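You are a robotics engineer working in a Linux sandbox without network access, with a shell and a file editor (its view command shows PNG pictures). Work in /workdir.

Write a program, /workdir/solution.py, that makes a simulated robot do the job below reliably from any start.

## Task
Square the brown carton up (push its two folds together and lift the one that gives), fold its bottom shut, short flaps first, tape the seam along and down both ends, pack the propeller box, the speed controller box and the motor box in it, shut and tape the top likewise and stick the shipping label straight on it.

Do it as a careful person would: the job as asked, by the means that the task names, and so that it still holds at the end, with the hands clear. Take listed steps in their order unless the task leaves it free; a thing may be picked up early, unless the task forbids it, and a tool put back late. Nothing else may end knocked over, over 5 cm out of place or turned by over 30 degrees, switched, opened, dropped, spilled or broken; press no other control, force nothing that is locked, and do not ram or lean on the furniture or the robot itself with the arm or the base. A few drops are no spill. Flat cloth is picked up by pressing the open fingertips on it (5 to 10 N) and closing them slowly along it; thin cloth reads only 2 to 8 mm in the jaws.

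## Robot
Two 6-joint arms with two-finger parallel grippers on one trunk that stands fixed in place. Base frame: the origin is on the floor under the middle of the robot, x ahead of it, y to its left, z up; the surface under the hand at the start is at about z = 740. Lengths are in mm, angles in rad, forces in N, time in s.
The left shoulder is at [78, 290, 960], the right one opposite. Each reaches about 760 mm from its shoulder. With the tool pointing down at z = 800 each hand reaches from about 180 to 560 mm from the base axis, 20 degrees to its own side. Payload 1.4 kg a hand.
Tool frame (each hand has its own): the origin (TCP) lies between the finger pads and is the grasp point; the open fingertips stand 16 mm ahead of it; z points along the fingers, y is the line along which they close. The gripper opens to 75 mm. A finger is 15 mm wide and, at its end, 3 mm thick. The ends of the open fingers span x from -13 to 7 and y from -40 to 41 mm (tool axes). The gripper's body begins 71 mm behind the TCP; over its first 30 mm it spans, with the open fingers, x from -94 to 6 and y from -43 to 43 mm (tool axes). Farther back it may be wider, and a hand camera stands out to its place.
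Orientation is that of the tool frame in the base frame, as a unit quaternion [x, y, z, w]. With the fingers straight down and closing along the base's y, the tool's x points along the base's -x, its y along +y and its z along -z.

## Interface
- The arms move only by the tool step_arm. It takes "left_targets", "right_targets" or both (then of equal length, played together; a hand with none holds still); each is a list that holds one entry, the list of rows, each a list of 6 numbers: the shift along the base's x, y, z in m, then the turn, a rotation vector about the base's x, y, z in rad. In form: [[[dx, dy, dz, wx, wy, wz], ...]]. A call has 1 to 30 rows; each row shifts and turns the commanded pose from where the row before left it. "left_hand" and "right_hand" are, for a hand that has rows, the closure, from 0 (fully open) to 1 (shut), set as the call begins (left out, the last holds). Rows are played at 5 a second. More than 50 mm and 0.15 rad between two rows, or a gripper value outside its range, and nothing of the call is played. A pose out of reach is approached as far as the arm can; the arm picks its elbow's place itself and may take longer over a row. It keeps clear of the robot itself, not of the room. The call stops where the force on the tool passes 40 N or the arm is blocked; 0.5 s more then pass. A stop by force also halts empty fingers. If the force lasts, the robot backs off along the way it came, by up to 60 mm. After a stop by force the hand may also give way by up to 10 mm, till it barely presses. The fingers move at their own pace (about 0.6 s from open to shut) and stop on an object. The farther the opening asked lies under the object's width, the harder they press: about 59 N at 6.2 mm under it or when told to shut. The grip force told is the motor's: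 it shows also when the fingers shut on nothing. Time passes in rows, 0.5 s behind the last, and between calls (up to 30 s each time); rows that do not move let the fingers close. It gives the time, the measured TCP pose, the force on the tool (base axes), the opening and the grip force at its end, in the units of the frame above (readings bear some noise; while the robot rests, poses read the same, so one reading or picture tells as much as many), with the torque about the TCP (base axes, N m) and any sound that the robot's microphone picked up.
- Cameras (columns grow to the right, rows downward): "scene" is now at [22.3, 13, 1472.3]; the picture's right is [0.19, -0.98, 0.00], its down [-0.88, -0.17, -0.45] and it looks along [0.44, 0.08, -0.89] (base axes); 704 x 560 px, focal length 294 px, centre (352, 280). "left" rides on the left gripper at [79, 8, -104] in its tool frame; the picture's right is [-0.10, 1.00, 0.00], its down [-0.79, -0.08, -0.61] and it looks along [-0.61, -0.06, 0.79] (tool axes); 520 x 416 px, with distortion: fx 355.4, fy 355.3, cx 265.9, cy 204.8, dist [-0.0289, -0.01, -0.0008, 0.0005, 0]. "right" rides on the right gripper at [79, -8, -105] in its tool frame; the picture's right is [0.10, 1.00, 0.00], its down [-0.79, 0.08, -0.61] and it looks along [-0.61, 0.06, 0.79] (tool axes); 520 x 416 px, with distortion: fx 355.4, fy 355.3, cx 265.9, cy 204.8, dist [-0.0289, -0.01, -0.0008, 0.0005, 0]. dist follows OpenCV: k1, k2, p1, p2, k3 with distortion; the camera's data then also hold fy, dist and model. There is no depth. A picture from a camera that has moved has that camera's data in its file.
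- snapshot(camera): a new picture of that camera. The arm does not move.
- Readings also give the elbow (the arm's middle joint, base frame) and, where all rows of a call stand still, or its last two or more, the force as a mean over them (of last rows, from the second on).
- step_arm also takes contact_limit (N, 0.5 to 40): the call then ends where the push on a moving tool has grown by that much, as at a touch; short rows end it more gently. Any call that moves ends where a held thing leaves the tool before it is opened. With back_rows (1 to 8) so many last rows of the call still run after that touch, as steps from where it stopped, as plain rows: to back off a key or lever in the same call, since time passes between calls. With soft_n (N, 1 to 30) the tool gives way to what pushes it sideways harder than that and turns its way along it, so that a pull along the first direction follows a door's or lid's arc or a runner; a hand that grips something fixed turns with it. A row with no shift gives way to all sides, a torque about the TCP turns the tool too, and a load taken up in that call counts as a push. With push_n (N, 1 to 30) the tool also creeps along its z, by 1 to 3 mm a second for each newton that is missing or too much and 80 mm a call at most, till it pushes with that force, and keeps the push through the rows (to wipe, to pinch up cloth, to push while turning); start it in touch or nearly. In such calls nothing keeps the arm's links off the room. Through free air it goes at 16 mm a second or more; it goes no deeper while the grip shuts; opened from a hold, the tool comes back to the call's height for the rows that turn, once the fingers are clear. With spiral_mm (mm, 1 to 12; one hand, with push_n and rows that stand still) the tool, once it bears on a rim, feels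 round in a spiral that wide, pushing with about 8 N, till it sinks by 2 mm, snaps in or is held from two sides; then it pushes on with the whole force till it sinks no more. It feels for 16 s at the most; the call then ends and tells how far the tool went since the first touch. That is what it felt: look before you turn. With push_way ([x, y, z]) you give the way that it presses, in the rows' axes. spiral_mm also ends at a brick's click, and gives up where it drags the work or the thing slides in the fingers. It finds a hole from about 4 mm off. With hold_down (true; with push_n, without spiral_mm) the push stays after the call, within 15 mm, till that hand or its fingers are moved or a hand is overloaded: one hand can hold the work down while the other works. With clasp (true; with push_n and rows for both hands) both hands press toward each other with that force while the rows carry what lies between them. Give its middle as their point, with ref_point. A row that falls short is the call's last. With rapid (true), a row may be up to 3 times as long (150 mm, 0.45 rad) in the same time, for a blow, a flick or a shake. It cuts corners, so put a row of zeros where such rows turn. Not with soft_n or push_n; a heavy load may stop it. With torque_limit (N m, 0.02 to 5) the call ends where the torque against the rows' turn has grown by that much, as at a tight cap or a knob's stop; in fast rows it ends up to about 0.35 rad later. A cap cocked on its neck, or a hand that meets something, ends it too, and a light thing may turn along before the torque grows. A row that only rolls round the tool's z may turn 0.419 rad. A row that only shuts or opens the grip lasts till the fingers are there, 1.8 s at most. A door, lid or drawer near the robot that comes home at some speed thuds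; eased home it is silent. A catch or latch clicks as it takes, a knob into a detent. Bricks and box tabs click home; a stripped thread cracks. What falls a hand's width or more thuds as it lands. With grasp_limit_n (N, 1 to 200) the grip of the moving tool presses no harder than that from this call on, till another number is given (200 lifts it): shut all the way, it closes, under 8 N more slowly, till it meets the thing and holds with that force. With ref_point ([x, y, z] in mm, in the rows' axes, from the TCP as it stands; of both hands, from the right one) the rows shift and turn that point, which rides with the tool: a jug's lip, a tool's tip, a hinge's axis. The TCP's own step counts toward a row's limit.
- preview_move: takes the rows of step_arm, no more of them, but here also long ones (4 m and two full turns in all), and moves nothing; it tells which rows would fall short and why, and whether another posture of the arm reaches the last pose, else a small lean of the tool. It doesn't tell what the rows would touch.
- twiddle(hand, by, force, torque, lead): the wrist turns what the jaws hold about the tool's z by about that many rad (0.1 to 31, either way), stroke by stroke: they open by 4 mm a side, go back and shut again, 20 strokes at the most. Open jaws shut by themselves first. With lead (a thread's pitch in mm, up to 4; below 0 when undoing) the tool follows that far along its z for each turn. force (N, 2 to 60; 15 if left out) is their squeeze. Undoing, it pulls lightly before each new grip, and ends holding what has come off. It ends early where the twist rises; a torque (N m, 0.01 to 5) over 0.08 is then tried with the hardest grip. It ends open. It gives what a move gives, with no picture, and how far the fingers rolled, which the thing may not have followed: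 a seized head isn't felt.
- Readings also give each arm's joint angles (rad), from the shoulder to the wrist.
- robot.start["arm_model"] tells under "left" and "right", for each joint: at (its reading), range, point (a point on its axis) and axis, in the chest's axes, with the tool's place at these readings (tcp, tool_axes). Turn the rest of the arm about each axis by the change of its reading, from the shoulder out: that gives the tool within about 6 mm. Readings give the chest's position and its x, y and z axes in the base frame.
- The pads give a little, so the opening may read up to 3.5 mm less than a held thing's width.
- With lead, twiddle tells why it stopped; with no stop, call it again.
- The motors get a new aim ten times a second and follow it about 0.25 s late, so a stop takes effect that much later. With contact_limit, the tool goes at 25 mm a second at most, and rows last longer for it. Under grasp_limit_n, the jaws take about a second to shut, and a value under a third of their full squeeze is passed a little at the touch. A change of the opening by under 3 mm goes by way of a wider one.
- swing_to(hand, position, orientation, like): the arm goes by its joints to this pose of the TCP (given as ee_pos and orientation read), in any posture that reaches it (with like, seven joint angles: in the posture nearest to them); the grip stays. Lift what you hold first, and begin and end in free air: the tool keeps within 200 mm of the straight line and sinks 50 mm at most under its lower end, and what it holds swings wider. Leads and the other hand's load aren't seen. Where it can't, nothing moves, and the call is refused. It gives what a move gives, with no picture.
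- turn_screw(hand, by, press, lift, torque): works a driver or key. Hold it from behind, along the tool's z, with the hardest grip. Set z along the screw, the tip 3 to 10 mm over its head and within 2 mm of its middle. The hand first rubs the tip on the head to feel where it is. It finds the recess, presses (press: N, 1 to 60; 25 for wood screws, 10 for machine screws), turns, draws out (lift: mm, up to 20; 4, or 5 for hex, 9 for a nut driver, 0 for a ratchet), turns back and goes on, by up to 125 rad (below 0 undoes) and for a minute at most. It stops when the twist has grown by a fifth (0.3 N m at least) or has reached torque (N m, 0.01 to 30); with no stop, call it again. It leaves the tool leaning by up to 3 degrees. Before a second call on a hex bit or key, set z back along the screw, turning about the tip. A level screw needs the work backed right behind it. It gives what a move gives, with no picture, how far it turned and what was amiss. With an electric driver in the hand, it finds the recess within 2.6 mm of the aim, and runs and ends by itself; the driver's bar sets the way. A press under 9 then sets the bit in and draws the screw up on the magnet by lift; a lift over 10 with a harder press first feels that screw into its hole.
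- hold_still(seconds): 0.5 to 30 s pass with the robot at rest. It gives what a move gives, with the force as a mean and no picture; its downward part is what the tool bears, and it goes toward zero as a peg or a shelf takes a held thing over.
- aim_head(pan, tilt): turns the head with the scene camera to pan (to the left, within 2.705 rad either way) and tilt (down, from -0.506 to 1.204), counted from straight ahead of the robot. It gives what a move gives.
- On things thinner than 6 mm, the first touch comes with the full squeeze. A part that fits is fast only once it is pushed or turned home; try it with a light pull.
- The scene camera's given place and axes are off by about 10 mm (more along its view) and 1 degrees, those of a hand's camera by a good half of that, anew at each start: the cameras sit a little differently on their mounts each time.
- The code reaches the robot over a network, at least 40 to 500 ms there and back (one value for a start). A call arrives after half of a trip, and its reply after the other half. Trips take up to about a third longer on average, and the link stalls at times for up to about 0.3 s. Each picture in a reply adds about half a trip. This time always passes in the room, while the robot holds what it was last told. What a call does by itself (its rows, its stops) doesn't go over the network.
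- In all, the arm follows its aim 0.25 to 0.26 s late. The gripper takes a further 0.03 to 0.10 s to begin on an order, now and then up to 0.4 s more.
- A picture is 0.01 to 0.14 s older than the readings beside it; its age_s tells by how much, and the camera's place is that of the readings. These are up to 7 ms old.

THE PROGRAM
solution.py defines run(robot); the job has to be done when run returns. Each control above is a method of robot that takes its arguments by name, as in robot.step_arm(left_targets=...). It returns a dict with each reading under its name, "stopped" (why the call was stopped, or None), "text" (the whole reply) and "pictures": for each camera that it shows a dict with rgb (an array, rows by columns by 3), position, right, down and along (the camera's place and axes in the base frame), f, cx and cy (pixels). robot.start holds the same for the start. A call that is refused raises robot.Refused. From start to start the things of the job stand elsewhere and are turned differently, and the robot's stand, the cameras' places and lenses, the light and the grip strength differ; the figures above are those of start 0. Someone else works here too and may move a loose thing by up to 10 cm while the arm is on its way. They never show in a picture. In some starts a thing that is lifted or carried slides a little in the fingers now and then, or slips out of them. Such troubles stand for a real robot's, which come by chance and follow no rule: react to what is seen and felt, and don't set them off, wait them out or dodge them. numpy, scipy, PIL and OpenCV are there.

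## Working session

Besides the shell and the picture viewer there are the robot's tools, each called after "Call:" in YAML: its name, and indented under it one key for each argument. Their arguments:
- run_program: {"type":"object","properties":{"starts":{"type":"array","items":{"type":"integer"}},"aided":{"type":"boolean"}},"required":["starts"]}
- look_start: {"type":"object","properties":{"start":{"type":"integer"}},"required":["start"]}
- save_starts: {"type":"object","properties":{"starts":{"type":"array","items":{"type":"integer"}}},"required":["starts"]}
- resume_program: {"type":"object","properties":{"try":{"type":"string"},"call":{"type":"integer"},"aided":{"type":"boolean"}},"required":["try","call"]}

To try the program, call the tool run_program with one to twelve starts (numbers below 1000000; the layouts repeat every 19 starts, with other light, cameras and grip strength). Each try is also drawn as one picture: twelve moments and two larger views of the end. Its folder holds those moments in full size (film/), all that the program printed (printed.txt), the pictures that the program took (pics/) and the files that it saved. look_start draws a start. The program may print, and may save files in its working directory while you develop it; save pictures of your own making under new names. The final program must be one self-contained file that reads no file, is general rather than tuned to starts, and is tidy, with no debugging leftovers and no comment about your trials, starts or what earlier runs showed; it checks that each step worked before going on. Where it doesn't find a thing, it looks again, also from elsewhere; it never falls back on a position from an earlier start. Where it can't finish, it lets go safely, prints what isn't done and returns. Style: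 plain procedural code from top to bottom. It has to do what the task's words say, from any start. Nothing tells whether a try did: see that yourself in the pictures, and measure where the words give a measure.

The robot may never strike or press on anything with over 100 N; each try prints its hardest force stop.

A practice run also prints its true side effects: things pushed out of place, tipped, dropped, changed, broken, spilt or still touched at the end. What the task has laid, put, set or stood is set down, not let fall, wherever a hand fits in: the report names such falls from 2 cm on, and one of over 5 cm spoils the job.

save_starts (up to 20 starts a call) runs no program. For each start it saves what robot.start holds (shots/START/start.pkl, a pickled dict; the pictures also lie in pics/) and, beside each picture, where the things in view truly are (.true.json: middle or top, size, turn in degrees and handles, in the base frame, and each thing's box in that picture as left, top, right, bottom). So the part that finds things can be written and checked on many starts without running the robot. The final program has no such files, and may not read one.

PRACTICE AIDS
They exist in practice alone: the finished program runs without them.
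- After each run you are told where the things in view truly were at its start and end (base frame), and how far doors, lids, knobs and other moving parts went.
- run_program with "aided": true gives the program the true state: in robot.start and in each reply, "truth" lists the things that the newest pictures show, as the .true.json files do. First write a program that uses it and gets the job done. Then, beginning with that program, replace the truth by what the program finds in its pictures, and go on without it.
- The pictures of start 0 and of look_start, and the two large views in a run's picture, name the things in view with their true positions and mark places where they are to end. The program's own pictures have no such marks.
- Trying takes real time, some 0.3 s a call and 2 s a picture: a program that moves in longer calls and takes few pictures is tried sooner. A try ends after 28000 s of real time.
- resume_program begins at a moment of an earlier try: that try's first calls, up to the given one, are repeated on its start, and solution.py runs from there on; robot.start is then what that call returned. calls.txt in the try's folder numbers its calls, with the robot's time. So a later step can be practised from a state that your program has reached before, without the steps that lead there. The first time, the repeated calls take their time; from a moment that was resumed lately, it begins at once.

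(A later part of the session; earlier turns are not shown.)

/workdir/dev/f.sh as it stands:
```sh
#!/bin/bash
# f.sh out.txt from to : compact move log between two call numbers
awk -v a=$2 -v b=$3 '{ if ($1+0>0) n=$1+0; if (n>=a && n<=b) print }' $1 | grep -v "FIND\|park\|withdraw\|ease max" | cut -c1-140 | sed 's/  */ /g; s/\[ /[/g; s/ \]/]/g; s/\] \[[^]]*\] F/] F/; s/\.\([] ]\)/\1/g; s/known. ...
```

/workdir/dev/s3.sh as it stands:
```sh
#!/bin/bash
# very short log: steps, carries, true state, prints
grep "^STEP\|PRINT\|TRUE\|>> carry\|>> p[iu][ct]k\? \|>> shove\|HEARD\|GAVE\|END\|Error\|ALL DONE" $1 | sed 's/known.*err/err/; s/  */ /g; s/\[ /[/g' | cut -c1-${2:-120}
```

```bash
cd /workdir; dev/f.sh runs/050_start0/out.txt 160 236
```

```text
160  work l [330 -53 929] e [-1.6 -1.8 -1.3] F [0.3 0.9 1.1] w0
160  work r [350 -160 929] e [-1.3 3 1.1] F [0.2 -1.1 0.5] w0
161  work l [330 -43 952] e [-1 -2.4 1.1] F [0.5 0.8 0.5] w0
161  work r [349 -171 952] e [-0.7 1.6 0.4] F [0 -0.7 0.6] w0
 163 SEEN T1 [343.4 -103.6 6.7] wall 87 flaps [-2 86 0 86 2 0 1 2] q 0.7215403377071855
 TRUE T1 [345.4 -103.1 7.4] wall 87 flaps [-2 86 -2 86 2 0 1 2] err [-1.9 -0.5 -0.7]
CHECKPOINT step 5 call 164
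STEP 5 fold the long bottom flaps cpu 88
 164 >> arrange <lambda>
 << arrange [('left', 74, 90), ('left', 62, 90), None]
165  approach l [255 38 975] e [-1.6 0.4 -3.8] F [-0.9 3.8 2.3] w34
167  work l [262 -24 957] e [-2 1.1 -3.4] F [-0.3 2.2 1.7] w34
168  bend_long_fl l [262 -24 957] e [-2 0.6 -3.1] F [-0.6 3.3 2.2] w2
169  work l [262 -24 957] e [-1.7 0.3 -3.3] F [-0.7 3.5 -6.5] w2
171  work l [309 -19 922] e [-4 0.8 -2.3] F [0.6 0.2 -8.3] w3
172  work l [295 -21 944] e [-2.5 0.2 -3.4] F [0.1 1 -0.5] w2
173  bend_long_fl l [295 -21 944] e [-2 0.6 -3.1] F [0 0.4 -0.8] w24
174  work l [300 43 957] e [-1.7 -1.7 -3] F [0.2 2.5 1.3] w24
 176 SEEN T1 [344.5 -103.2 7.4] wall 88 flaps [38 86 -1 86 1 0 1 2] q 0.7228016918627895
 TRUE T1 [346.7 -102.5 7.9] wall 88 flaps [37 86 -1 88 1 0 1 2] err [-2.2 -0.7 -0.5]
 176 >> arrange <lambda>
 << arrange [('left', 62, 90), None]
177  approach l [398 45 987] e [-2 1.4 -4.7] F [0.1 0.4 1.3] w33
179  work l [405 -12 957] e [-2.7 0.2 -3.4] F [0.2 0.4 0.7] w33
180  bend_long_fl l [405 -12 957] e [-1.4 0.1 -3.1] F [-0.1 0.7 0.8] w2
181  work l [405 -12 957] e [-2.2 -0.5 -3.7] F [-0.2 1.2 -7.8] w2
183  work l [358 -18 922] e [-5.9 -10.6 27.4] F [4 -1.7 -11.3] w3
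184  work l [372 -17 944] e [6.5 -1.5 11.4] F [-2.7 2.8 -0.5] w2
185  bend_long_fl l [372 -17 944] e [1.7 -0.5 3.3] F [-0.6 1 -0.3] w24
186  work l [344 38 967] e [-0.8 -2.1 0.2] F [-2.9 4.7 2.8] w24
 188 SEEN T1 [355.8 -92.1 24.3] wall 89 flaps [34 86 28 86 1 0 1 -2] q 0.7207939260908112
 TRUE T1 [360.7 -92 24.7] wall 90 flaps [36 85 28 85 -20 0 1 -6] err [-5 -0 -0.4]
CHECKPOINT step 6 call 189
STEP 6 tape the bottom cpu 91
 190 >> arrange taping
 190 >> carry taping
191  approach r [412 -217 874] e [0.7 0.6 -2.1] F [-0.5 -0.8 1.1] w0
191  approach l [299 33 874] e [-1.2 1.6 -0.8] F [0.7 -1.6 -1.8] w0
193  work l [306 18 859] e [-1.7 1.6 -2.6] F [0 0.1 0.6] w0
193  work r [406 -202 859] e [0.9 0.7 -1.4] F [-0.2 -0.3 0.2] w0
194  settle l [306 18 859] e [0.7 -1.2 0.5] F [-0.3 0.8 1] w0
195  work l [310 9 859] e [1.7 -2.2 2.4] F [0.1 -0.5 -0.1] w0
195  work r [401 -193 859] e [0.7 0.6 -2] F [-0.8 0.5 0.5] w0
196  work l [310 9 859] e [1.7 -2.2 1.3] F [1.3 -3.3 0.6] w0
196  work r [401 -193 859] e [1.2 0 -2.3] F [-2.7 3.1 1.4] w0
197  work l [339 -85 859] e [1.2 -3 1.9] F [2.6 -3 0.3] w0
197  work r [481 -255 859] e [0.7 2.2 -3.6] F [-2.9 2.6 0.9] w0
198  work l [332 -77 859] e [0.8 -0.7 -0.3] F [-0.4 0.1 0.5] w0
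198  work r [488 -263 859] e [-0.2 1 -2.7] F [0.1 -0.3 0.4] w0
199  work l [322 -65 874] e [2.1 -2.5 1.4] F [-0.9 0.8 0.7] w0
199  work r [498 -275 874] e [0.4 1.1 -2.9] F [-0 -0.4 0.5] w0
 201 SEEN T1 [407.2 -168.6 40.6] wall 89 flaps [35 86 27 86 1 0 0 -3] q 0.7374212861370749
 TRUE T1 [414 -168.3 41.1] wall 90 flaps [36 85 27 85 -21 0 0 -3] err [-6.8 -0.3 -0.4]
 << arrange [None]
 202 >> pick tape gun right
203  pick r [421 -682 843] e [1.4 -1.9 -3.2] F [-0.5 0.4 0.7] w48
205  pick r [439 -675 771] e [-0.3 1.5 -4.8] F [-0.3 0.1 0.7] w48
206  settle r [439 -675 771] e [-1.3 3.5 -5] F [-0.5 0 1.1] w48
207  settle r [439 -675 771] e [0.2 -0.6 1] F [0 -0.2 0] w48
208  pick r [439 -675 771] e [-0.5 -0.8 2] F [0.5 -0.2 -0.5] w22
209  pick r [439 -675 831] e [-0 -2.8 5.3] F [-0.1 0.4 -0.6] w22
 209 >> run_tape
211  approach r [502 -279 939] e [1.5 -0.6 -3] F [-0.3 -0.3 0.7] w22
211  approach l [365 -119 1007] e [-3.4 -0.2 -3.1] F [0.5 0.2 0.4] w75
213  work l [365 -119 960] e [-2.3 0.4 -4.3] F [0.2 0.4 0.8] w75
214  work l [365 -119 952] e [-16.7 12.9 -34.3] F [0.3 1.6 -2.3] w68
215  work l [365 -119 945] e [-21.9 17.4 -37.6] F [1.1 0.9 -3.9] w56
216  work l [365 -119 937] e [-22 16.6 -30.6] F [2 -0 -7.1] w45
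217  work l [365 -119 928] e [-22.7 14.7 -22.3] F [3 -1.1 -10.4] w39
218  work l [365 -119 914] e [-21.7 11.5 -9.6] F [4.1 -2.6 -14.2] w34
219  work r [495 -271 859] e [-0.7 -0.6 -5.7] F [0.3 -0.5 1.7] w22
220  settle r [495 -271 859] e [1 0.1 -1.4] F [-0.3 -0.1 -0.2] w22
221  work r [484 -258 859] e [5.1 -2.4 0.7] F [-0.7 0.6 -1.7] w22
222  work l [365 -119 914] e [-21.2 10.2 -8.4] F [5.5 -4.3 -14.3] w34
222  work r [483 -257 859] e [11.1 -6.9 -0.7] F [-5 4.5 -1.2] w22
223  work r [483 -257 903] e [9 -6.2 -2.8] F [-4.5 4.6 -0.6] w22
224  work l [365 -119 914] e [-21.2 10.7 -8.9] F [4 -2.4 -14.2] w34
224  work r [483 -257 903] e [6.1 -2.4 3.7] F [-1.4 1.3 -2.1] w22
225  work r [468 -239 931] e [1.2 2.9 1.9] F [-0.3 -0.1 -1.5] w22
226  settle r [468 -239 931] e [3.4 -1.4 -1.1] F [-0.6 -0 -0.4] w22
227  settle r [468 -239 931] e [-0.2 -0.9 0.2] F [0.1 0.2 -0.1] w22
228  work r [468 -239 919] e [-28.9 8.6 -18.4] F [0.7 -0.1 -2.1] w22
PRINT tape the bottom: the roller has left its track at the start
 234 >> put tape gun right [469.4 -647.2 19.2]
235  put r [439 -675 831] e [-1.5 -2.1 -3.4] F [-0.1 0.5 0.8] w22
236  let_go r [439 -675 779] e [-2.2 -0.8 -3] F [-0.1 0.6 0.5] w22
```

View /workdir/runs/050_start1/film.png

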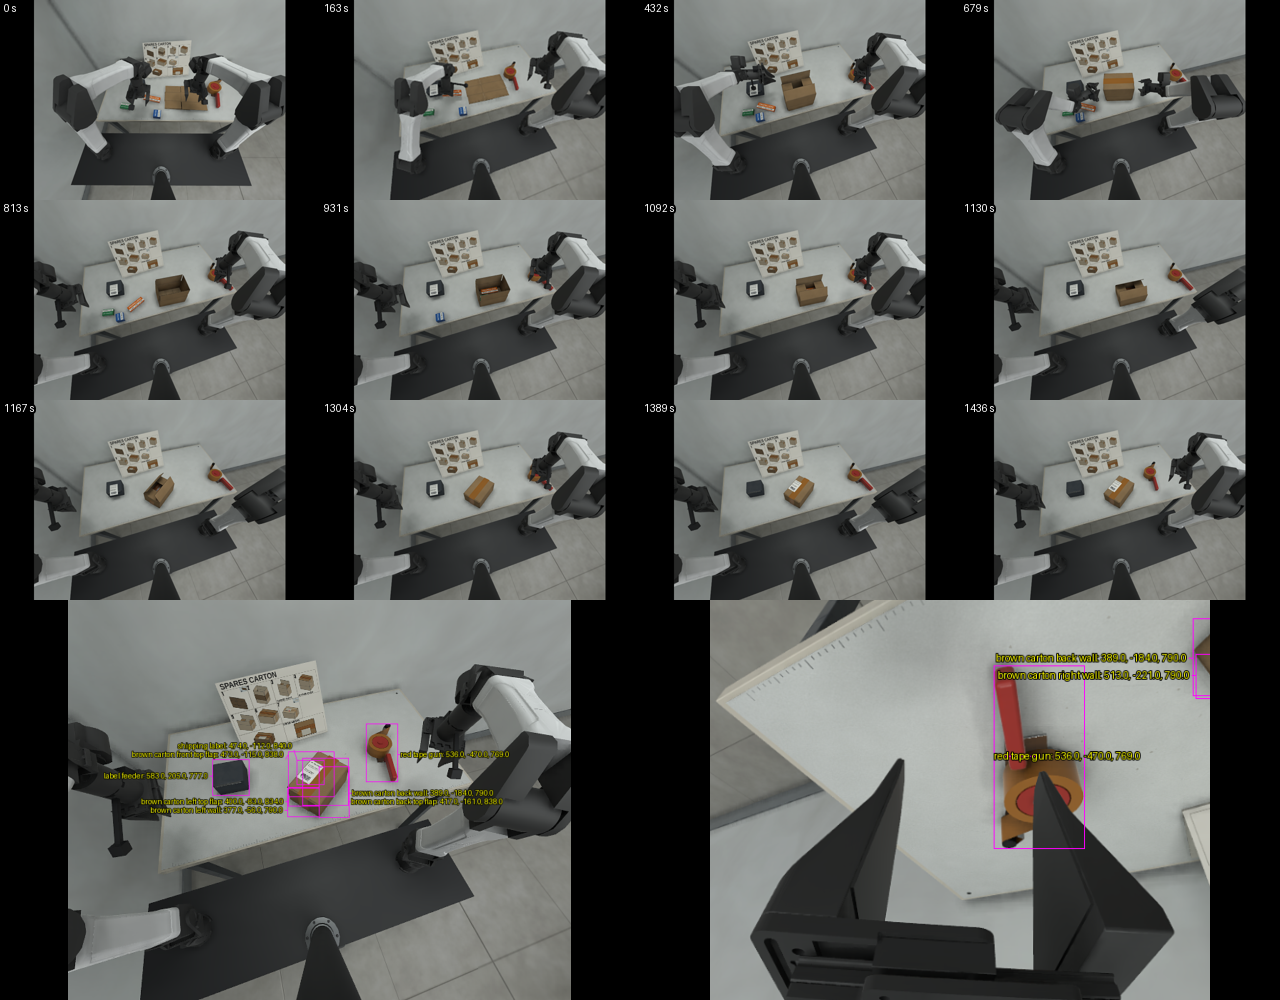

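```bash
cd /workdir; cat src/e_vision.py src/f_finding.py src/g_looking.py
```

```text
# ------------------------------------------------------------------ seeing

# The ranges of hue, saturation and brightness; the table's brightness is 1.
COLOURS = {'card': ((25, 45), (.2, .85), (.08, 2)), 'tape': ((22, 38), (.54, 1), (.15, 2)),
           'red': ((-14, 11), (.33, 1), (.15, 2)), 'orange': ((11, 26), (.28, 1), (.2, 2)),
           'green': ((120, 170), (.22, 1), (.12, 2)), 'blue': ((198, 235), (.28, 1), (.27, 2)),
           'slate': ((180, 260), (.06, .36), (.08, .6)), 'dark': ((-60, 300), (0, .4), (0, .4)),
           'light': ((-60, 300), (0, .16), (.45, 3)), 'drawn': ((20, 48), (.11, .85), (.08, 2))}
HEAD_ERRORS = np.r_[8, 8, 12, [DEG] * 3]


def place_view(view, errors):
    """Give a view its camera's true position and axes, from the errors of its arm or head."""
    if view.camera == 'scene':
        view.p, view.R = view.read_p + errors[:3], view.read_R @ rotmat(errors[3:])
    else:
        p, R = true_pose(view.camera, view.q, view.load, errors)
        mount_p, mount_R = world.arms[view.camera].mount
        view.p, view.R = p + R @ (mount_p + errors[12:15]), R @ rotmat(errors[15:18]) @ mount_R
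    return view


def project(view, points):
    local = (points - view.p) @ view.R
    xy = local[..., :2] / np.maximum(local[..., 2:], 20)
    k1, k2, p1, p2 = view.dist
    r2 = np.minimum((xy ** 2).sum(-1, keepdims=True), 2)
    near = np.clip(xy, -1.5, 1.5)
    skew = 2 * near * (near @ [[p2], [p1]]) + r2 * [p2, p1]
    return (xy * (1 + k1 * r2 + k2 * r2 ** 2) + skew) * view.f + view.centre


def on_plane(view, pixel, z):
    """Where the ray through a pixel meets a height, lens distortion aside."""
    ray = view.R @ np.r_[(pixel - view.centre) / view.f, 1]
    return view.p + ray * (z - view.p[2]) / min(ray[2], -0.05)


def paint(mask, corners, value=1):
    hull = cv2.convexHull((16 * corners).astype(np.int32))
    cv2.fillConvexPoly(mask, hull, value, shift=4)


def silhouette(view, solids):
    mask = np.zeros(view.rgb.shape[:2], np.uint8)
    for solid in solids:
        paint(mask, project(view, solid))
    return mask > 0


def prepare(view):
    """Balance a view's colours on the grey table and mark what the robot and the glare of its lamp hide."""
    pixels = view.rgb[::4, ::4].reshape(-1, 3).astype(float)
    grey = pixels[np.ptp(pixels, axis=1) <= 0.2 * pixels.max(1)]
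    white = np.median(grey[grey.sum(1) >= np.percentile(grey.sum(1), 65)], 0)
    view.image = (view.rgb / white).astype(np.float32)
    view.hsv = cv2.cvtColor(cv2.GaussianBlur(view.image, (0, 0), 0.6), cv2.COLOR_RGB2HSV)
    view.hsv[..., 0] = (view.hsv[..., 0] + 60) % 360 - 60
    hidden = silhouette(view, FIXTURES[:1] + 8 * AHEAD if view.camera == 'scene' else []).astype(np.uint8)
    for hand, spheres in view.arms.items():
        for sphere in spheres[:17] if hand == view.camera else spheres:
            if (sphere[:3] - view.p) @ view.R[:, 2] > sphere[3] + 25:
                across = np.linalg.svd((sphere[:3] - view.p)[None])[2][1:]
                paint(hidden, project(view, sphere[:3] + disc(ZERO, sphere[3], [0])[:, :2] @ across))
    view.hidden = hidden > 0
    view.glare = silhouette(view, [] if view.camera == 'scene' else [disc(view.p, 25, [view.p[2] - 100])])
    return view


def take(camera):
    picture = world.robot.snapshot(camera=camera)['pictures'][camera]
    view = SimpleNamespace(
        camera=camera, rgb=picture['rgb'], read_p=np.array(picture['position'], float),
        read_R=np.array([picture[key] for key in ('right', 'down', 'along')], float).T,
        f=np.array([picture['f'], picture.get('fy', picture['f'])]),
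        centre=np.array([picture['cx'], picture['cy']]), dist=picture.get('dist', np.zeros(4))[:4],
        arms={hand: spheres_now(hand) for hand in HANDS})
    if camera == 'scene':
        return prepare(place_view(view, world.head_errors))
    arm = world.arms[camera]
    R = view.read_R @ arm.mount[1].T
    view.q = inverse_chain(camera, view.read_p - R @ arm.mount[0], R)[0] - BACKLASH * arm.drift
    view.load = joint_load(camera, view.q, arm.goal)
    return prepare(place_view(view, arm.errors))


def shows(view, colour):
    low, high = np.array(COLOURS[colour]).T
    return ((view.hsv >= low) & (view.hsv <= high)).all(-1)


def evidence(view, colour, alike=(), covers=()):
    """For each pixel 1 where it has the colour, -1 where it has not, and 0 where there is doubt."""
    found = shows(view, colour)
    doubt = np.where(found, silhouette(view, alike),
                     view.hidden | view.glare | shows(view, 'dark') | silhouette(view, covers))
    if colour == 'slate':
        doubt |= view.hidden
    return np.where(doubt, 0, np.where(found, 1, -1)).astype(np.float32)


def blobs(view, marks, z, count=3):
    """The middles of the largest patches of evidence, as places at a height."""
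    mask = cv2.morphologyEx((marks > 0).astype(np.uint8), cv2.MORPH_OPEN, np.ones((2, 2)))
    _, _, stats, middles = cv2.connectedComponentsWithStats(mask)
    order = 1 + np.argsort(-stats[1:, 4])
    places = [(on_plane(view, middles[i], z), on_plane(view, middles[i], TABLE + 60))
              for i in order if stats[i, 4] > 20]
    return [p[:2] for p, low in places if 150 < low[0] < 950 and -950 < low[1] < 520][:count]


def scorer(view, marks, around, reach, size=220):
    """A function that sums the evidence under solids, less their holes, near some points."""
    uv = project(view, (around.reshape(-1, 1, 3) + reach * (2 * CUBE - 1) * [1, 1, 0]).reshape(-1, 3))
    low, high = np.maximum(uv.min(0), 0), np.minimum(uv.max(0), marks.shape[::-1])
    scale = size / max(*(high - low), 10)
    patch = cv2.warpAffine(cv2.GaussianBlur(marks, (0, 0), 0.8), scale * np.c_[np.eye(2), -low], (size, size))

    def score(solids, holes=()):
        mask = np.zeros((size, size), np.uint8)
        for value, parts in ((1, solids), (0, holes)):
            for part in parts:
                paint(mask, (project(view, part) - low) * scale, value)
        return float(cv2.mean(patch, mask)[0] * cv2.countNonZero(mask)) / scale ** 2
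    return score


def climb(score, x, steps, halvings=5):
    """The nearest peak of a score, by a pattern search."""
    x, steps = np.array(x, float), np.diag(np.array(steps, float))
    best = score(x)
    for _ in range(halvings):
        for _ in range(12):
            before = best
            for step in np.vstack([steps, -steps]):
                value = score(x + step)
                if value > best:
                    best, x = value, x + step
            if best == before:
                break
        steps /= 2
    return x, best


def outline(view, solids, spacing):
    """Points along the silhouette of boxes: their box, its corners' weights and outward normals."""
    index, weights, normals = [], [], []
    corners = project(view, solids)
    for i, uv in enumerate(corners):
        hull = cv2.convexHull(uv.astype(np.float32), returnPoints=False)[:, 0]
        for a, b in zip(hull, np.roll(hull, 1)):
            run = uv[b] - uv[a]
            count = int(min(norm(run), 700) / spacing)
            t = (np.arange(count)[:, None] + 0.5) / max(count, 1)
            index += [i] * count
            weights += list((1 - t) * np.eye(8)[a] + t * np.eye(8)[b])
            normals += [unit(run[::-1] * [-1, 1])] * count
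    index, weights, normals = np.array(index, int), np.reshape(weights, (-1, 8)), np.reshape(normals, (-1, 2))
    uv = project(view, (weights[:, None] @ solids[index])[:, 0])
    covered = silhouette(view, solids)
    keep = ((uv > 6) & (uv < np.array(covered.shape[::-1]) - 7)).all(1)
    for distance in (2, 3.5, 6):
        x, y = np.round((uv + distance * normals) * keep[:, None]).astype(int).T
        keep &= ~covered[y, x] & ~view.hidden[y, x]
    return index[keep], weights[keep], normals[keep], uv[keep]


def card_edges(view, solids, reach):
    """Where the card really meets a light background along the outline of the boxes."""
    index, weights, normals, uv = outline(view, solids, 4 if view.camera == 'scene' else 8)
    t = np.arange(-reach - 4, reach + 4.1, 0.5)
    at = (np.vstack([uv, [0, 0]])[:, None] + t[:, None] * np.vstack([normals, [0, 0]])[:, None]).astype(np.float32)
    layers = np.dstack([view.image[..., 2], shows(view, 'card'), shows(view, 'light')]).astype(np.float32)
    blue, card, light = np.moveaxis(cv2.blur(cv2.remap(layers, at, None, cv2.INTER_LINEAR), (3, 1))[:-1], -1, 0)
    rise = blue[:, 9:-7] - blue[:, 7:-9]
    fits = (np.maximum(card[:, :-16], card[:, 3:-13]) > 0.6) & (light[:, 14:-2] > 0.6)
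    score = rise * fits * (1 - 0.5 * np.abs(t[8:-8]) / reach)
    row, k = np.arange(len(uv)), 1 + score[:, 1:-1].argmax(1)
    a, b, c = (rise[row, k + d] for d in (-1, 0, 1))
    offset = t[8 + k] + 0.5 * np.clip(0.5 * (a - c) / np.minimum(a - 2 * b + c, -1e-6), -1, 1)
    good = score[row, k] > 0.05
    return SimpleNamespace(view=view, index=index[good], weights=weights[good], normals=normals[good],
                           uv=(uv + offset[:, None] * normals)[good], sought=len(uv))


def edge_misses(edges, solids):
    """By how many pixels the boxes' outline misses each edge point."""
    points = (edges.weights[:, None] @ solids[edges.index])[:, 0]
    return ((project(edges.view, points) - edges.uv) * edges.normals).sum(1)


def softened(misses, scale=0.7):
    """Residuals in which gross misses count for little."""
    return np.sign(misses) * scale * np.sqrt(np.log1p((misses / scale) ** 2))


def viewpoints(hand, target, distances, room):
    """Many free poses from which the hand's camera has a target in view, and their joints."""
    random = np.random.default_rng(0)
    count = 1500
    R = (Rz(random.uniform(-180, 180, count)) @ Ry(-75 * random.uniform(0, 1, count))
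         @ Rz(random.uniform(-180, 180, count)) @ DOWN)
    sight = R @ unit(np.array([-0.42, 0, 0.9]))
    p = target - sight * random.uniform(*distances, (count, 1)) - R @ world.arms[hand].mount[0]
    q, margin = inverse_chain(hand, p, R)
    good = np.flatnonzero((margin > 0.2) & (sight[:, 2] < -0.55))
    spheres = arm_spheres(hand, q[good], 75)
    good = good[(clearance(spheres, np.concatenate([obstacles(), TABLE_TOP])) > room)
                & (sphere_gap(spheres, spheres_now(OTHER[hand])) > 60)]
    return [Goal(p[i], R[i], jaws=75.0) for i in good], q[good]


def spread_views(hand, target, count):
    """Poses that view a target with the arm in postures as unlike as can be, in a short tour."""
    for farthest in (400, 470, 540):
        goals, q = viewpoints(hand, target, (290, farthest), 45)
        if len(goals) > 2 * count:
            break
    if len(goals) <= count:
        return goals
    q = q * [1.5, 1.5, 1.5, 1, 1, 0.5]
    chosen = [norm(q - q.mean(0), axis=1).argmin()]
    while len(chosen) < count:
        chosen.append(norm(q[:, None] - q[chosen], axis=2).min(1).argmax())
    tour = [chosen.pop(0)]
    while chosen:
        tour.append(chosen.pop(np.abs(q[chosen] - q[tour[-1]])[:, 3:].sum(1).argmin()))
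    return [goals[i] for i in tour]


def open_tips(view, errors):
    """Where the ends of the open fingers should lie in their own camera's picture."""
    p, R = true_pose(view.camera, view.q, view.load, errors)
    return project(view, p + grid([3.45], (39.65, -39.65), [16]) @ R.T)


def seen_tips(views):
    """Where those ends do lie: they stay dark in all of a hand's pictures."""
    bright = np.percentile([view.image.max(2) for view in views], 75, axis=0).astype(np.float32)
    tips = []
    for middle in open_tips(views[0], world.arms[views[0].camera].errors):
        dark = cv2.resize(cv2.getRectSubPix(bright, (121, 161), tuple(middle)), None, fx=4, fy=4) < 0.5
        labels = cv2.connectedComponents(dark.astype(np.uint8))[1]
        y, x = np.nonzero(labels == np.bincount(labels[-1], dark[-1]).argmax())
        top = y < y.min() + 20
        tips.append(middle + (np.array([x[top].mean(), y[top].mean()]) + 0.5) / 4 - [60.5, 80.5])
    return np.array(tips)


def fit_errors(views):
    """The errors of both arms and of the head with which all views show one and the same carton."""
    shape = carton_slabs(world.carton._replace(place=ZERO))
    spread = np.r_[ARM_ERRORS, ARM_ERRORS, HEAD_ERRORS, 100, 100, 100]

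    def assume(x):
        errors = dict(zip((*HANDS, 'scene', 'carton'), np.split(x * spread, (24, 48, 54))))
        for view in views:
            place_view(view, errors[view.camera])
        return errors, at_place(shape, world.carton.place + errors['carton'])

    def residuals(x):
        errors, solids = assume(x)
        misses = np.concatenate([edge_misses(found, solids) for found in edges])
        tips_off = np.ravel([open_tips(own[hand][0], errors[hand]) - tips[hand] for hand in HANDS])
        return np.r_[x, 0.4 * softened(misses, reach / 2), 1.2 * softened(tips_off, 2 * reach)]

    own = {hand: [view for view in views if view.camera == hand] for hand in HANDS}
    tips = {hand: seen_tips(own[hand]) for hand in HANDS}
    edges, x = [], np.zeros(57)
    for view in views:
        score = scorer(view, evidence(view, 'card'), assume(x)[1], 100)
        shift = climb(lambda d: score(at_place(shape, world.carton.place + d[:3]) + d[3] * UP),
                      np.zeros(4), (16, 16, 4, 8))[0]
        edges.append(card_edges(view, at_place(shape, world.carton.place + shift[:3]) + shift[3] * UP, 10))
    for reach in (8, 4, 2):
        x = least_squares(residuals, x, max_nfev=8).x
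        errors, solids = assume(x)
        edges = [card_edges(view, solids, reach + 1) for view in views]
    return errors, [np.abs(edge_misses(found, solids)) for found in edges]


# ------------------------------------------------------------------ finding the things

def looks_of(name):
    """A thing's colour, its parts of that colour, its white parts, and how it may be turned."""
    if name in BOXES:
        length, width, height = BOXES[name]
        xs, ys, top = (-length / 2, length / 2), (-width / 2, width / 2), TABLE + height
        parts = [block(xs, (-0.1 * width, ys[1]), [top]), block(xs, ys, (top - height / 4, top))]
        parts += [block([x], ys, (TABLE, top)) for x in xs]
        stripe = block(xs, (-0.43 * width, -0.1 * width), [top])
        return BOX_COLOURS[name], parts, [stripe], range(-180, 180, 15)
    if name == 'tape gun':
        hub = disc((39, 9), 36, [GUN_HEIGHT + 24])
        handle = block((-152, -22), (-26.5, -6.5), (GUN_HEIGHT - 14, GUN_HEIGHT + 15))
        return 'red', [hub, handle], [], range(-180, 180, 12)
    if name == 'label feeder':
        return 'slate', [FEEDER], [LABEL], range(-75, 76, 15)
    return 'drawn', DRAWINGS, [], range(-40, 41, 8)


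def brown_things(without):
    """The things of the carton's colour, as boxes."""
    solids = list(carton_slabs(world.carton)) if world.carton and without != 'carton' else []
    for name, parts in (('tape gun', GUN_SOLIDS[1:] + GUN_HEIGHT * UP), ('leaflet', np.array(DRAWINGS))):
        if name in world.places and name != without:
            solids += list(at_place(parts, world.places[name]))
    return solids


def without_print(view, layer):
    size = 5 if view.camera == 'scene' else 9
    return cv2.morphologyEx(layer, cv2.MORPH_CLOSE, np.ones((size, size)))


def whiteness(view):
    """Evidence for white paper, which is brighter than the table around it."""
    level = (np.clip(view.image.max(2), 0, 2) * 127).astype(np.uint8)
    around = cv2.medianBlur(level, 61 if view.camera == 'scene' else 181) / 127
    white = without_print(view, view.image.min(2)) > 1.08 * around
    return np.where(view.hidden | view.glare, 0, np.where(white, 1, -1)).astype(np.float32)


def find(view, name, near=None, least=0.35):
    """Where a thing is in a view, or None if it is not seen well enough."""
    colour, parts, whites, yaws = looks_of(name)
    marks = evidence(view, colour, brown_things(name) if colour == 'drawn' else (),
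                     carton_slabs(world.carton) if world.carton else ())
    if name in BOXES:
        marks = without_print(view, marks)
    white = whiteness(view) if whites else 0 * marks

    def laid(place):
        return [at_place(part, place) for part in parts], [at_place(part, place) for part in whites]

    def fit(starts, reach, steps):
        around = np.vstack([at_place(np.vstack(parts), place) for place in starts])
        coloured, blank = scorer(view, marks, around, reach), scorer(view, white, around, reach)

        def score(place):
            solids, holes = laid(place)
            return coloured(solids, holes) + (0.5 * blank(holes) if whites else 0)
        return [climb(score, start, steps, 4) for start in sorted(starts, key=score)[-4:]]

    anchors = [part.mean(0) for part in parts]
    fits = [] if near is None else fit([near], 60, (12, 12, 6))
    for patches in zip(*[blobs(view, marks, anchor[2], 4 if name == 'leaflet' else 2) for anchor in anchors]):
        fits += fit([np.r_[middle - (Rz(yaw) @ anchor)[:2], yaw]
                     for middle, anchor in zip(patches, anchors) for yaw in yaws], 30, (6, 6, 6))
    if not fits:
        return None
    place, score = fit([max(fits, key=lambda found: found[1])[0]], 12, (2, 2, 1))[0]
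    solids, holes = laid(place)
    size = scorer(view, np.ones_like(marks), np.vstack(solids), 12)
    area = size(solids, holes) + 0.25 * size(holes)
    world.quality = score / max(area, 1)
    return np.r_[place[:2], wrap(place[2])] if score > max(least * area, 30) else None


def shift_carton(view, marks, belief):
    """The carton moved, with its shape as believed, to where it best fits a view; and its score."""
    shape = carton_slabs(belief._replace(place=ZERO))
    starts = [belief.place]
    for middle in blobs(view, marks, shape[..., 2].mean(), 1):
        starts += [np.r_[middle, belief.place[2] + turn] for turn in range(-45, 46, 15)]
    patch = scorer(view, marks, np.vstack([at_place(shape, start) for start in starts]), 60, 300)

    def score(place):
        return patch(at_place(shape, place)) - 0.1 * norm(place - belief.place)
    fits = [climb(score, start, (12, 12, 6), 4) for start in (belief.place, max(starts, key=score))]
    place, best = max(fits, key=lambda found: found[1])
    return belief._replace(place=place), best


def find_carton(view, beliefs):
    """The carton's place and shape in a view, from the shapes that it may have; or None."""
    marks = evidence(view, 'card', brown_things('carton'))
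    belief = max((shift_carton(view, marks, belief) for belief in beliefs), key=lambda found: found[1])[0]
    spread = np.r_[30, 30, 15, 10 if belief.wall > 4 else 0.3, np.where(np.abs(belief.flaps - 45) < 38, 10, 2)]
    patch = scorer(view, marks, carton_slabs(belief), 40)

    def shaped(x):
        x = x * spread
        return Carton(belief.place + x[:3], belief.turns, belief.wall + x[3], belief.flaps + x[4:])

    x, score = climb(lambda x: patch(carton_slabs(shaped(x))) - 4 * x @ x, np.zeros(12),
                     [0.15] * 3 + [1] * 9, 3)
    for reach in (4, 2):
        edges = card_edges(view, carton_slabs(shaped(x)), reach)
        x = least_squares(lambda x: np.r_[x, 0.7 * softened(edge_misses(edges, carton_slabs(shaped(x))))],
                          x, max_nfev=8).x
    area = silhouette(view, carton_slabs(shaped(x))).sum()
    world.quality = score / max(area, 1), len(edges.uv), edges.sought
    return shaped(x) if score > 0.4 * area and len(edges.uv) > 15 else None


# ------------------------------------------------------------------ looking

def lookouts(target):
    """Views of the table from the head, with the arms drawn aside, and then from the hands."""
    for left, right in ((5, 30), (12, 80), (-8, 10), (35, 55)):
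        park(left=left, right=right)
        yield take('scene')
    for hand in HANDS:
        if not world.arms[hand].goal.cargo.name:
            for goal in spread_views(hand, target, 3):
                travel(rest=4, **{hand: goal})
                yield take(hand)
            park()


def seek(name):
    """Look for a thing until it is found."""
    near = world.places.get(name)
    for view in lookouts(np.r_[(400, -100) if near is None else near[:2], TABLE]):
        place = find(view, name, near)
        if place is not None:
            world.places[name] = place
            return
    raise Trouble('the %s is not to be seen' % name)


def has_moved(place, before, period=360):
    return norm(place[:2] - before[:2]) > 12 or abs(wrap(place[2] - before[2], period)) > 8


def survey():
    """Find the carton afresh, and with it the other things that are in view."""
    for view in lookouts(np.r_[world.carton.place[:2], TABLE + 60]):
        carton = find_carton(view, [world.carton] + world.maybe)
        if carton:
            break
    else:
        raise Trouble('the carton is not to be seen')
    world.carton, world.maybe = carton, []
    for name in loose_things() + ['label feeder']:
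        place = find(view, name, world.places[name])
        if place is not None and has_moved(place, world.places[name], 90):
            world.places[name] = place


def make_sure_of_carton():
    """Check, with the hands close by, that the carton is still where it was seen."""
    view = take('scene')
    carton = shift_carton(view, evidence(view, 'card', brown_things('carton')), world.carton)[0]
    if has_moved(carton.place, world.carton.place):
        world.carton = carton
        raise Trouble('the carton has moved')


def take_stock():
    """Find all the things, and learn from the flat carton how the arms and cameras are off."""
    world.reply = world.robot.aim_head(pan=-0.3, tilt=1.08)
    world.carton = None
    seek('tape gun')
    world.carton = Carton(np.array([400.0, -200.0, 0.0]), FLAT, 2.0, np.zeros(8))
    for view in lookouts(np.r_[world.carton.place[:2], TABLE]):
        carton = find_carton(view, [world.carton])
        if carton and view.camera == 'scene':
            world.carton = world.carton._replace(place=carton.place)
            break
    else:
        raise Trouble('the carton is not to be seen')
    for name in ('leaflet', 'label feeder', *BOXES):
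        seek(name)

    views = [view]
    for hand in HANDS:
        for goal in spread_views(hand, np.r_[world.carton.place[:2], TABLE], 12):
            travel(rest=4, **{hand: goal})
            views.append(take(hand))
        park()
    make_sure_of_carton()
    errors, misses = fit_errors(views)
    if np.median(np.concatenate(misses)) > 0.8:
        raise Trouble('the views of the carton do not agree')
    world.head_errors = errors['scene']
    for hand in HANDS:
        world.arms[hand].errors = errors[hand]
        adopt(hand)

    world.carton = world.carton._replace(place=world.carton.place + errors['carton'])
    for name in list(world.places):
        seek(name)
    world.homes = {**world.places, 'carton': world.carton.place}
    corners = obstacles('leaflet')[len(FIXTURES):].reshape(-1, 3)
    world.front = max(corners[:, 0].min(), 190)
```

```bash
cd /workdir; dev/f.sh runs/050_start6/out.txt 176 200; echo; dev/s3.sh runs/050_start16/out.txt 150 | tail -42
```

```text
176  square_up r [346 -381 907] e [-1.7 -3.5 -3.8] F [0.7 0.1 1.1] w6
 178 SEEN T0 [388.3 -248.9 -16.5] wall 89 flaps [2 0 2 1 0 2 1 1] q 0.5989903628453629
 TRUE T0 [383 -244.6 -15.8] wall 89 flaps [0 0 0 1 0 0 0 1] err [5.3 -4.3 -0.7]
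CHECKPOINT step 3 call 179
STEP 3 stand it on its head cpu 104
 179 >> arrange turning
 179 >> carry turning
180  approach r [339 -375 847] e [-1.5 -0.2 -0.1] F [2.1 0.8 -2.7] w52
180  approach l [415 -116 847] e [-2.5 -2.3 -3.9] F [-0.1 1.3 1.8] w52
182  work l [411 -132 832] e [0.7 3.2 -2.3] F [0.3 -1.3 -0.5] w52
182  work r [343 -359 832] e [-4.3 -1.6 0.2] F [6.6 2.5 -8.3] w52
183  settle l [411 -132 832] e [1.2 3.6 -2.1] F [0.1 -1.2 -0.4] w52
183  settle r [343 -359 832] e [-3.6 0 -0.9] F [3.4 1.3 -4.2] w52
184  settle l [411 -132 832] e [1.3 4.8 -1.7] F [0.2 -1.4 -0.7] w52
184  settle r [343 -359 832] e [-2.5 0.3 -0.6] F [1.6 0.4 -1.6] w52
185  settle l [411 -132 832] e [1.7 3.9 -0.3] F [0.2 -1.4 -0.9] w52
186  settle l [411 -132 832] e [1.5 4.1 -0.7] F [0.1 -1.2 -0.8] w52
187  work l [408 -141 832] e [4.2 15.7 -0.8] F [0.7 -6.3 -4.2] w52
187  work r [346 -350 832] e [-3.6 -9.7 1.1] F [9.3 5.5 -11.4] w52
188  work l [408 -141 832] e [2.9 13.7 -0.2] F [-0.3 -9.8 -4.1] w52
188  work r [346 -350 832] e [-2.7 -10.3 1.3] F [9.5 9.1 -9.9] w52
PRINT stand it on its head: the hands do not hold the carton
 196 SEEN T0 [393.8 -243 -15.1] wall 89 flaps [2 2 2 1 0 1 1 1] q 0.6079472485606274
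 TRUE T0 [387.7 -238.5 -14.5] wall 89 flaps [1 1 2 1 0 0 0 1] err [6.1 -4.5 -0.6]
 196 >> arrange turning
 196 >> carry turning
197  approach r [347 -370 847] e [-0.6 -0.2 -0.9] F [-0.8 -0.3 1.5] w52
197  approach l [417 -110 847] e [-3.6 0.5 -2.6] F [0.5 -0 0.1] w52
199  work l [413 -125 832] e [-1.5 5 -2.8] F [0.4 -1.5 -1] w52
199  work r [351 -354 832] e [-4.3 0.5 -0.9] F [5.1 1.7 -6.3] w52
200  settle l [413 -125 832] e [-0.4 4 -2.1] F [0.3 -1.1 -0.6] w52
200  settle r [351 -354 832] e [-2.4 -0.7 -0.3] F [1.5 0.7 -1.8] w52

 305 >> put tape gun right [496.8 -592.8 30.9]
 TRUE T1 [422.4 -171.8 39.3] wall 90 flaps [90 86 90 90 1 -1 0 0] err [-14.5 -2.2 -0.2]
STEP 7 turn it upright cpu 118
 317 >> carry turning
 TRUE T1 [438. -179. -18.7] wall 90 flaps [90 90 90 90 0 0 0 1] err [-15.1 -1. 0.2]
 329 >> carry turning 1
 TRUE T2 [407.9 -152.8 -7.6] wall 90 flaps [90 86 90 90 0 0 1 0] err [-14.7 -1.5 -0. ]
 343 >> carry <lambda> 1
 TRUE T3 [367.5 -165.1 -6.2] wall 90 flaps [90 90 90 86 0 0 1 0] err [-14.4 -1.3 0. ]
STEP 8 pack the boxes cpu 142
 359 >> pick propeller box right
 367 >> put propeller box right [520. -150. -80.]
 385 >> pick propeller box right
 TRUE T3 [370. -164.1 -7.2] wall 90 flaps [89 90 89 90 1 0 1 0] err [-14.6 -1. -0.1]
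 404 >> pick speed controller box left
 410 >> put speed controller box left [345. 75. -20.]
 419 >> pick speed controller box right
 TRUE T3 [363.8 -164.4 -4.5] wall 90 flaps [90 90 89 90 -1 0 1 -1] err [-14.3 -1.4 -0.1]
 443 >> pick motor box left
 451 >> put motor box left [370. 75. -40.]
 459 >> pick motor box right
 TRUE T3 [360.1 -164.5 -3.6] wall 90 flaps [89 90 90 90 -1 0 0 -1] err [-14.7 -1.4 -0.2]
STEP 9 fold the short top flaps cpu 156
 TRUE T3 [359.9 -164.4 -3.5] wall 90 flaps [89 86 90 86 -1 84 0 85] err [-14.5 -0.7 -0.3]
STEP 10 fold the long top flaps cpu 157
 496 >> carry <lambda>
 TRUE T3 [404.3 -228.5 -3.6] wall 90 flaps [90 86 90 86 -1 84 0 85] err [-14.7 -0.8 -0. ]
 TRUE T3 [407.5 -227.5 -2. ] wall 90 flaps [90 87 90 87 -1 85 37 85] err [-14.5 -1.1 -0.2]
PRINT fold the long top flaps: stopped in row 7 (left hand): the force on the tool passed its limit at 43 N (the readings are from after the stop); th
 TRUE T3 [395.2 -224. 3.2] wall 90 flaps [90 87 90 87 25 85 37 85] err [-14.3 -1.1 -0. ]
PRINT fold the long top flaps: stopped in row 26 (left hand): the force on the tool passed its limit at 44 N (the readings are from after the stop); t
 TRUE T3 [381.9 -221.5 8.5] wall 90 flaps [90 87 90 87 26 85 37 85] err [-14.7 -1.3 -0.1]
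 548 >> carry <lambda>
 TRUE T3 [399.4 -212.9 -0.3] wall 90 flaps [90 87 90 87 26 85 37 85] err [-14.5 -1.2 0. ]
PRINT fold the long top flaps: stopped in row 27 (left hand): the force on the tool passed its limit at 45 N (the readings are from after the stop); t
 TRUE T3 [383.9 -212.1 5. ] wall 90 flaps [90 87 90 87 26 85 37 85] err [-14.4 -1.3 -0. ]
PRINT fold the long top flaps: stopped in row 26 (left hand): the force on the tool passed its limit at 44 N (the readings are from after the stop); t
 TRUE T3 [370.7 -211.5 8.5] wall 90 flaps [90 87 90 87 26 85 37 85] err [-14.6 -1.2 -0. ]
 587 >> carry <lambda>
 TRUE T3 [401.2 -208.5 -2.6] wall 90 flaps [90 87 90 87 26 85 37 85] err [-14.5 -1.3 0. ]
PRINT fold the long top flaps: stopped in row 27 (left hand): the force on the tool passed its limit at 44 N (the readings are from after the stop); t
END time 1472 calls 605 cpu 176
```

```bash
cd /workdir; dev/f.sh runs/050_start16/out.txt 505 548; echo; dev/f.sh runs/050_start8/out.txt 454 492; grep -n "!!" runs/050_start16/out.txt | head; dev/s3.sh runs/050_start16/out.txt 150 | head -40
```

```text
505  work l [400 -93 821] e [0.8 -0.5 0.1] F [0 0.1 0.3] w0
505  work r [390 -367 821] e [-0.6 -0.3 -1.1] F [0.2 0.2 -0.2] w0
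 507 SEEN T3 [389.5 -229.3 -3.7] wall 90 flaps [90 86 90 86 0 86 1 86] q 0.8124838768232098
 TRUE T3 [404.3 -228.5 -3.6] wall 90 flaps [90 86 90 86 -1 84 0 85] err [-14.7 -0.8 -0]
 << arrange [('left', 74, 90), ('left', 62, 90), None]
508  approach l [328 -77 906] e [-1.5 2.2 -2.7] F [0.3 -0.6 0.9] w34
510  work l [324 -140 888] e [-0.3 2.4 -2.6] F [0.1 -0.6 0.7] w34
511  bend_long_fl l [324 -140 888] e [-0.8 2.1 -2.7] F [0.2 -0.8 0.5] w3
512  work l [324 -140 888] e [-3.1 0.6 -2.7] F [0.4 0.2 -8.4] w3
514  work l [371 -143 854] e [-1.4 2.1 -3.8] F [0.2 -0.6 -7.4] w3
515  work l [357 -142 875] e [0.3 1.5 -2] F [0 -0.8 -0.8] w3
516  bend_long_fl l [357 -142 875] e [1.3 2.2 -2.4] F [-0.1 -1.1 -0.7] w24
517  work l [373 -80 889] e [1.8 0 -1.1] F [-0.2 -0.1 0.7] w24
 519 SEEN T3 [393 -228.6 -2.2] wall 90 flaps [90 87 90 87 0 86 38 86] q 0.8122981718907301
 TRUE T3 [407.5 -227.5 -2] wall 90 flaps [90 87 90 87 -1 85 37 85] err [-14.5 -1.1 -0.2]
 519 >> arrange <lambda>
 << arrange [('left', 62, 90), None]
520  approach l [470 -89 919] e [-0.8 -0.1 -1.7] F [-0 0.5 0.8] w34
522  work l [468 -146 888] e [-1.4 0.1 -3.1] F [0.2 0.2 0.7] w34
523  bend_long_fl l [468 -146 888] e [-0.4 -0.7 -2.7] F [0.1 0.3 0.7] w3
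524  work l [468 -146 888] e [-1.1 -0.8 -3.7] F [0.1 0.3 -8.3] w3
 !! stopped in row 7 (left hand): the force on the tool passed its limit at 43 N (the readings are from after the stop); the commanded 
526  work l [420 -145 853] e [-7.5 -2.1 25.8] F [-1 2.4 0.7] w4
PRINT fold the long top flaps: stopped in row 7 (left hand): the force on the tool passed its limit at 43 N (the readings are from after the
 534 SEEN T3 [380.9 -225.1 3.2] wall 90 flaps [90 87 90 87 25 86 38 86] q 0.8111162052346476
 TRUE T3 [395.2 -224 3.2] wall 90 flaps [90 87 90 87 25 85 37 85] err [-14.3 -1.1 -0]
 534 >> arrange <lambda>
 << arrange [('left', 62, 90), None]
535  approach l [411 -81 911] e [-1.2 1.7 -3.1] F [0.2 -0.3 0.3] w34
537  work l [427 -137 883] e [-1.5 1.7 -3.9] F [-0.1 0.2 0.3] w34
538  bend_long_fl l [427 -137 883] e [-1 1.4 -3.2] F [-0.2 0.3 0.3] w3
539  work l [427 -137 883] e [-1.9 0.9 -5.1] F [-0.5 0.9 -8.3] w3
 !! stopped in row 26 (left hand): the force on the tool passed its limit at 44 N (the readings are from after the stop); the commanded
540  work l [400 -139 853] e [-8 -3.4 25.8] F [2 -1.4 -0.5] w4
PRINT fold the long top flaps: stopped in row 26 (left hand): the force on the tool passed its limit at 44 N (the readings are from after th
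 548 SEEN T3 [367.2 -222.8 8.4] wall 90 flaps [90 87 90 87 26 86 38 86] q 0.8124652322177187
 TRUE T3 [381.9 -221.5 8.5] wall 90 flaps [90 87 90 87 26 85 37 85] err [-14.7 -1.3 -0.1]
 548 >> arrange <lambda>
 548 >> carry <lambda>

 454 SEEN T3 [361.6 -211.1 -1.2] wall 89 flaps [90 86 90 86 0 86 37 86] q 0.6645128468328254
 TRUE T3 [359.1 -212.6 -1.6] wall 89 flaps [90 86 90 86 -1 86 37 87] err [2.5 1.4 0.5]
 454 >> arrange <lambda>
 << arrange [('left', 62, 90), None]
455  approach l [436 -69 919] e [0 0.6 -1.9] F [0.1 0.1 0.8] w34
457  work l [435 -127 888] e [-1.1 0.6 -2.8] F [0.2 0 0.8] w34
458  bend_long_fl l [435 -127 888] e [-0.2 -0.2 -1] F [0.3 -0 0.6] w3
459  work l [435 -127 888] e [-0.2 0.4 -2.9] F [0.1 0.2 -8] w3
 !! stopped in row 6 (left hand): the force on the tool passed its limit at 44 N (the readings are from after the stop); the commanded 
461  work l [388 -126 854] e [-9 -5.1 29.1] F [0.9 -0.1 -0.1] w5
PRINT fold the long top flaps: stopped in row 6 (left hand): the force on the tool passed its limit at 44 N (the readings are from after the
 469 SEEN T3 [362.6 -205 4.4] wall 90 flaps [90 86 90 86 25 86 37 86] q 0.657555202537582
 TRUE T3 [360.1 -206.2 4.3] wall 89 flaps [90 86 90 86 24 86 37 87] err [2.5 1.2 0.1]
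 469 >> arrange <lambda>
 469 >> carry <lambda>
470  approach r [373 -342 820] e [-3 1.1 -2.5] F [0.2 -0.4 1.1] w0
470  approach l [352 -68 820] e [-1.5 2.4 -1.5] F [0.3 -0.7 -0.2] w0
472  work l [353 -84 805] e [-1 2.6 -2.6] F [0 -0.8 -0.6] w0
472  work r [372 -326 805] e [-1.5 -0.1 -2.9] F [-0.1 0.1 0.7] w0
473  settle l [353 -84 805] e [1.9 -1.5 1.1] F [-0.2 0.6 0.6] w0
473  settle r [372 -326 805] e [-2.3 0.3 -0.9] F [0.2 0.1 0.1] w0
474  work l [354 -94 805] e [3.6 -2.2 3] F [-0.2 -0.4 0.6] w0
474  work r [371 -316 805] e [-1.2 1.2 1.5] F [0.3 1.4 -1.3] w0
475  work l [354 -94 805] e [2.9 -3.1 2.4] F [0 -3.3 1.1] w0
475  work r [371 -316 805] e [-1.9 0.8 0.7] F [-0 4.7 -0.6] w0
476  work l [399 -99 805] e [-4.3 -1.9 0.4] F [0.3 -3.6 0.7] w0
476  work r [391 -321 805] e [-4 4.1 0.8] F [0.8 3 0.9] w0
477  work l [399 -89 805] e [-1.7 -0.1 -3.4] F [0.1 0.4 0.9] w0
477  work r [391 -331 805] e [-0 -0.1 1.1] F [0.4 0.2 -0.7] w0
478  work l [400 -73 820] e [0.1 -2.7 -0.8] F [-0.4 1.9 1.9] w0
478  work r [390 -347 820] e [-0.7 1 -0.7] F [0.3 -0.5 0.5] w0
 480 SEEN T3 [387.5 -207.7 -1.4] wall 89 flaps [90 87 90 87 25 86 37 86] q 0.6730693799958566
 TRUE T3 [385 -208.9 -1.5] wall 89 flaps [90 87 90 87 24 86 37 87] err [2.5 1.3 0.1]
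 << arrange [('left', 74, 90), None]
481  approach l [434 -61 899] e [0.8 0.8 -2] F [-0.1 -0.3 0.2] w34
483  work l [440 -123 883] e [-0.9 1.1 -3.5] F [0.1 -0.2 0.2] w34
484  bend_long_fl l [440 -123 883] e [0.5 0.8 -2.5] F [-0.3 0.2 0.4] w3
485  work l [440 -123 883] e [-1.2 1 -6.4] F [-0.5 0.9 -7.9] w3
486  work l [414 -123 854] e [0.3 0.6 -2.3] F [-0.3 0.4 -8.9] w3
487  work l [428 -123 875] e [1 1.6 -2.1] F [-0.4 0.1 -0.9] w3
488  bend_long_fl l [428 -123 875] e [0 2.9 -6] F [0.3 -1.1 -0.6] w24
489  work l [418 -60 889] e [-1.6 -0.8 -3.9] F [-0.6 1.5 1.1] w24
 491 SEEN T3 [387.7 -206.7 -0.5] wall 90 flaps [90 87 90 87 36 86 38 86] q 0.680723336643765
 TRUE T3 [386.1 -208.1 -0.9] wall 89 flaps [90 87 90 87 36 86 37 87] err [1.6 1.4 0.4]
CHECKPOINT step 11 call 492
STEP 11 tape the top cpu 160
722:      !! the right forearm leant on something, up to 8 N
724:      !! the right forearm leant on something, up to 12 N
726:      !! the right forearm leant on something, up to 13 N
728:      !! the right forearm leant on something, up to 13 N
730:      !! the right forearm leant on something, up to 15 N
732:      !! the right forearm leant on something, up to 16 N
734:      !! the right forearm leant on something, up to 16 N
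736:      !! the right forearm leant on something, up to 15 N
738:      !! the right forearm leant on something, up to 15 N
876:      !! stopped in row 7 (left hand): the force on the tool passed its limit at 43 N (the readings are from after the stop); the commanded pose is now the measured one
STEP 0 find the things cpu 0
STEP 1 make room cpu 15
 71 >> pick speed controller box left
 78 >> put speed controller box left [345. 75. 20.]
 TRUE T0 [462.6 -281.4 -18.9] wall 2 flaps [0 -1 0 0 0 0 0 0] err [-16.6 -1.5 -0.2]
STEP 2 square the carton up cpu 44
 87 >> carry squaring
 TRUE T0 [349.7 -335.6 -14.5] wall 2 flaps [0 -1 0 0 0 1 0 0] err [-15.7 -0.4 -0. ]
PRINT square the carton up: a hand has slipped off its fold
 TRUE T0 [362.2 -293.8 -10.1] wall 15 flaps [0 0 0 0 0 1 0 0] err [-15.3 -0.8 -0. ]
 129 >> carry squaring
 TRUE T0 [349.3 -292.8 -7.6] wall 16 flaps [0 0 0 0 0 1 0 0] err [-15.4 -0.8 -0.1]
 TRUE T0 [361.9 -224.4 -3.6] wall 90 flaps [0 0 0 0 0 0 0 1] err [-15. -0.7 -0.1]
STEP 3 stand it on its head cpu 88
 166 >> carry turning
 TRUE T0 [400. -154.1 -12.5] wall 90 flaps [0 0 0 2 1 0 0 1] err [-14.5 -2.3 -0.3]
 178 >> carry <lambda> 1
 TRUE T1 [389.3 -168. -0.6] wall 84 flaps [0 2 0 1 2 0 1 1] err [-13. -1.8 -0.1]
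STEP 4 fold the short bottom flaps cpu 102
 TRUE T1 [388.5 -169.1 -0.6] wall 87 flaps [-2 84 -1 86 2 1 0 1] err [-13.3 -1.1 -0.4]
STEP 5 fold the long bottom flaps cpu 104
 TRUE T1 [392.4 -167.7 0.7] wall 87 flaps [37 84 -1 88 1 0 1 0] err [-14.1 -0.9 -0.2]
 TRUE T1 [395.8 -168.1 2.6] wall 89 flaps [37 86 35 86 0 -1 2 0] err [-12.4 -0.8 -0.3]
STEP 6 tape the bottom cpu 108
 231 >> pick tape gun right
 237 >> put tape gun right [500. -595. 30.]
 245 >> carry taping
 TRUE T1 [423. -170.6 39.6] wall 89 flaps [37 86 35 86 0 0 1 1] err [-15.4 -2. -0.2]
 256 >> pick tape gun right
 HEARD rip, rip
 HEARD rip
 HEARD rip, rip
 HEARD rip, rip, rip, rip
 HEARD rip
 HEARD rip
 HEARD rip, rip
 HEARD snap
 305 >> put tape gun right [496.8 -592.8 30.9]
 TRUE T1 [422.4 -171.8 39.3] wall 90 flaps [90 86 90 90 1 -1 0 0] err [-14.5 -2.2 -0.2]
STEP 7 turn it upright cpu 118
```

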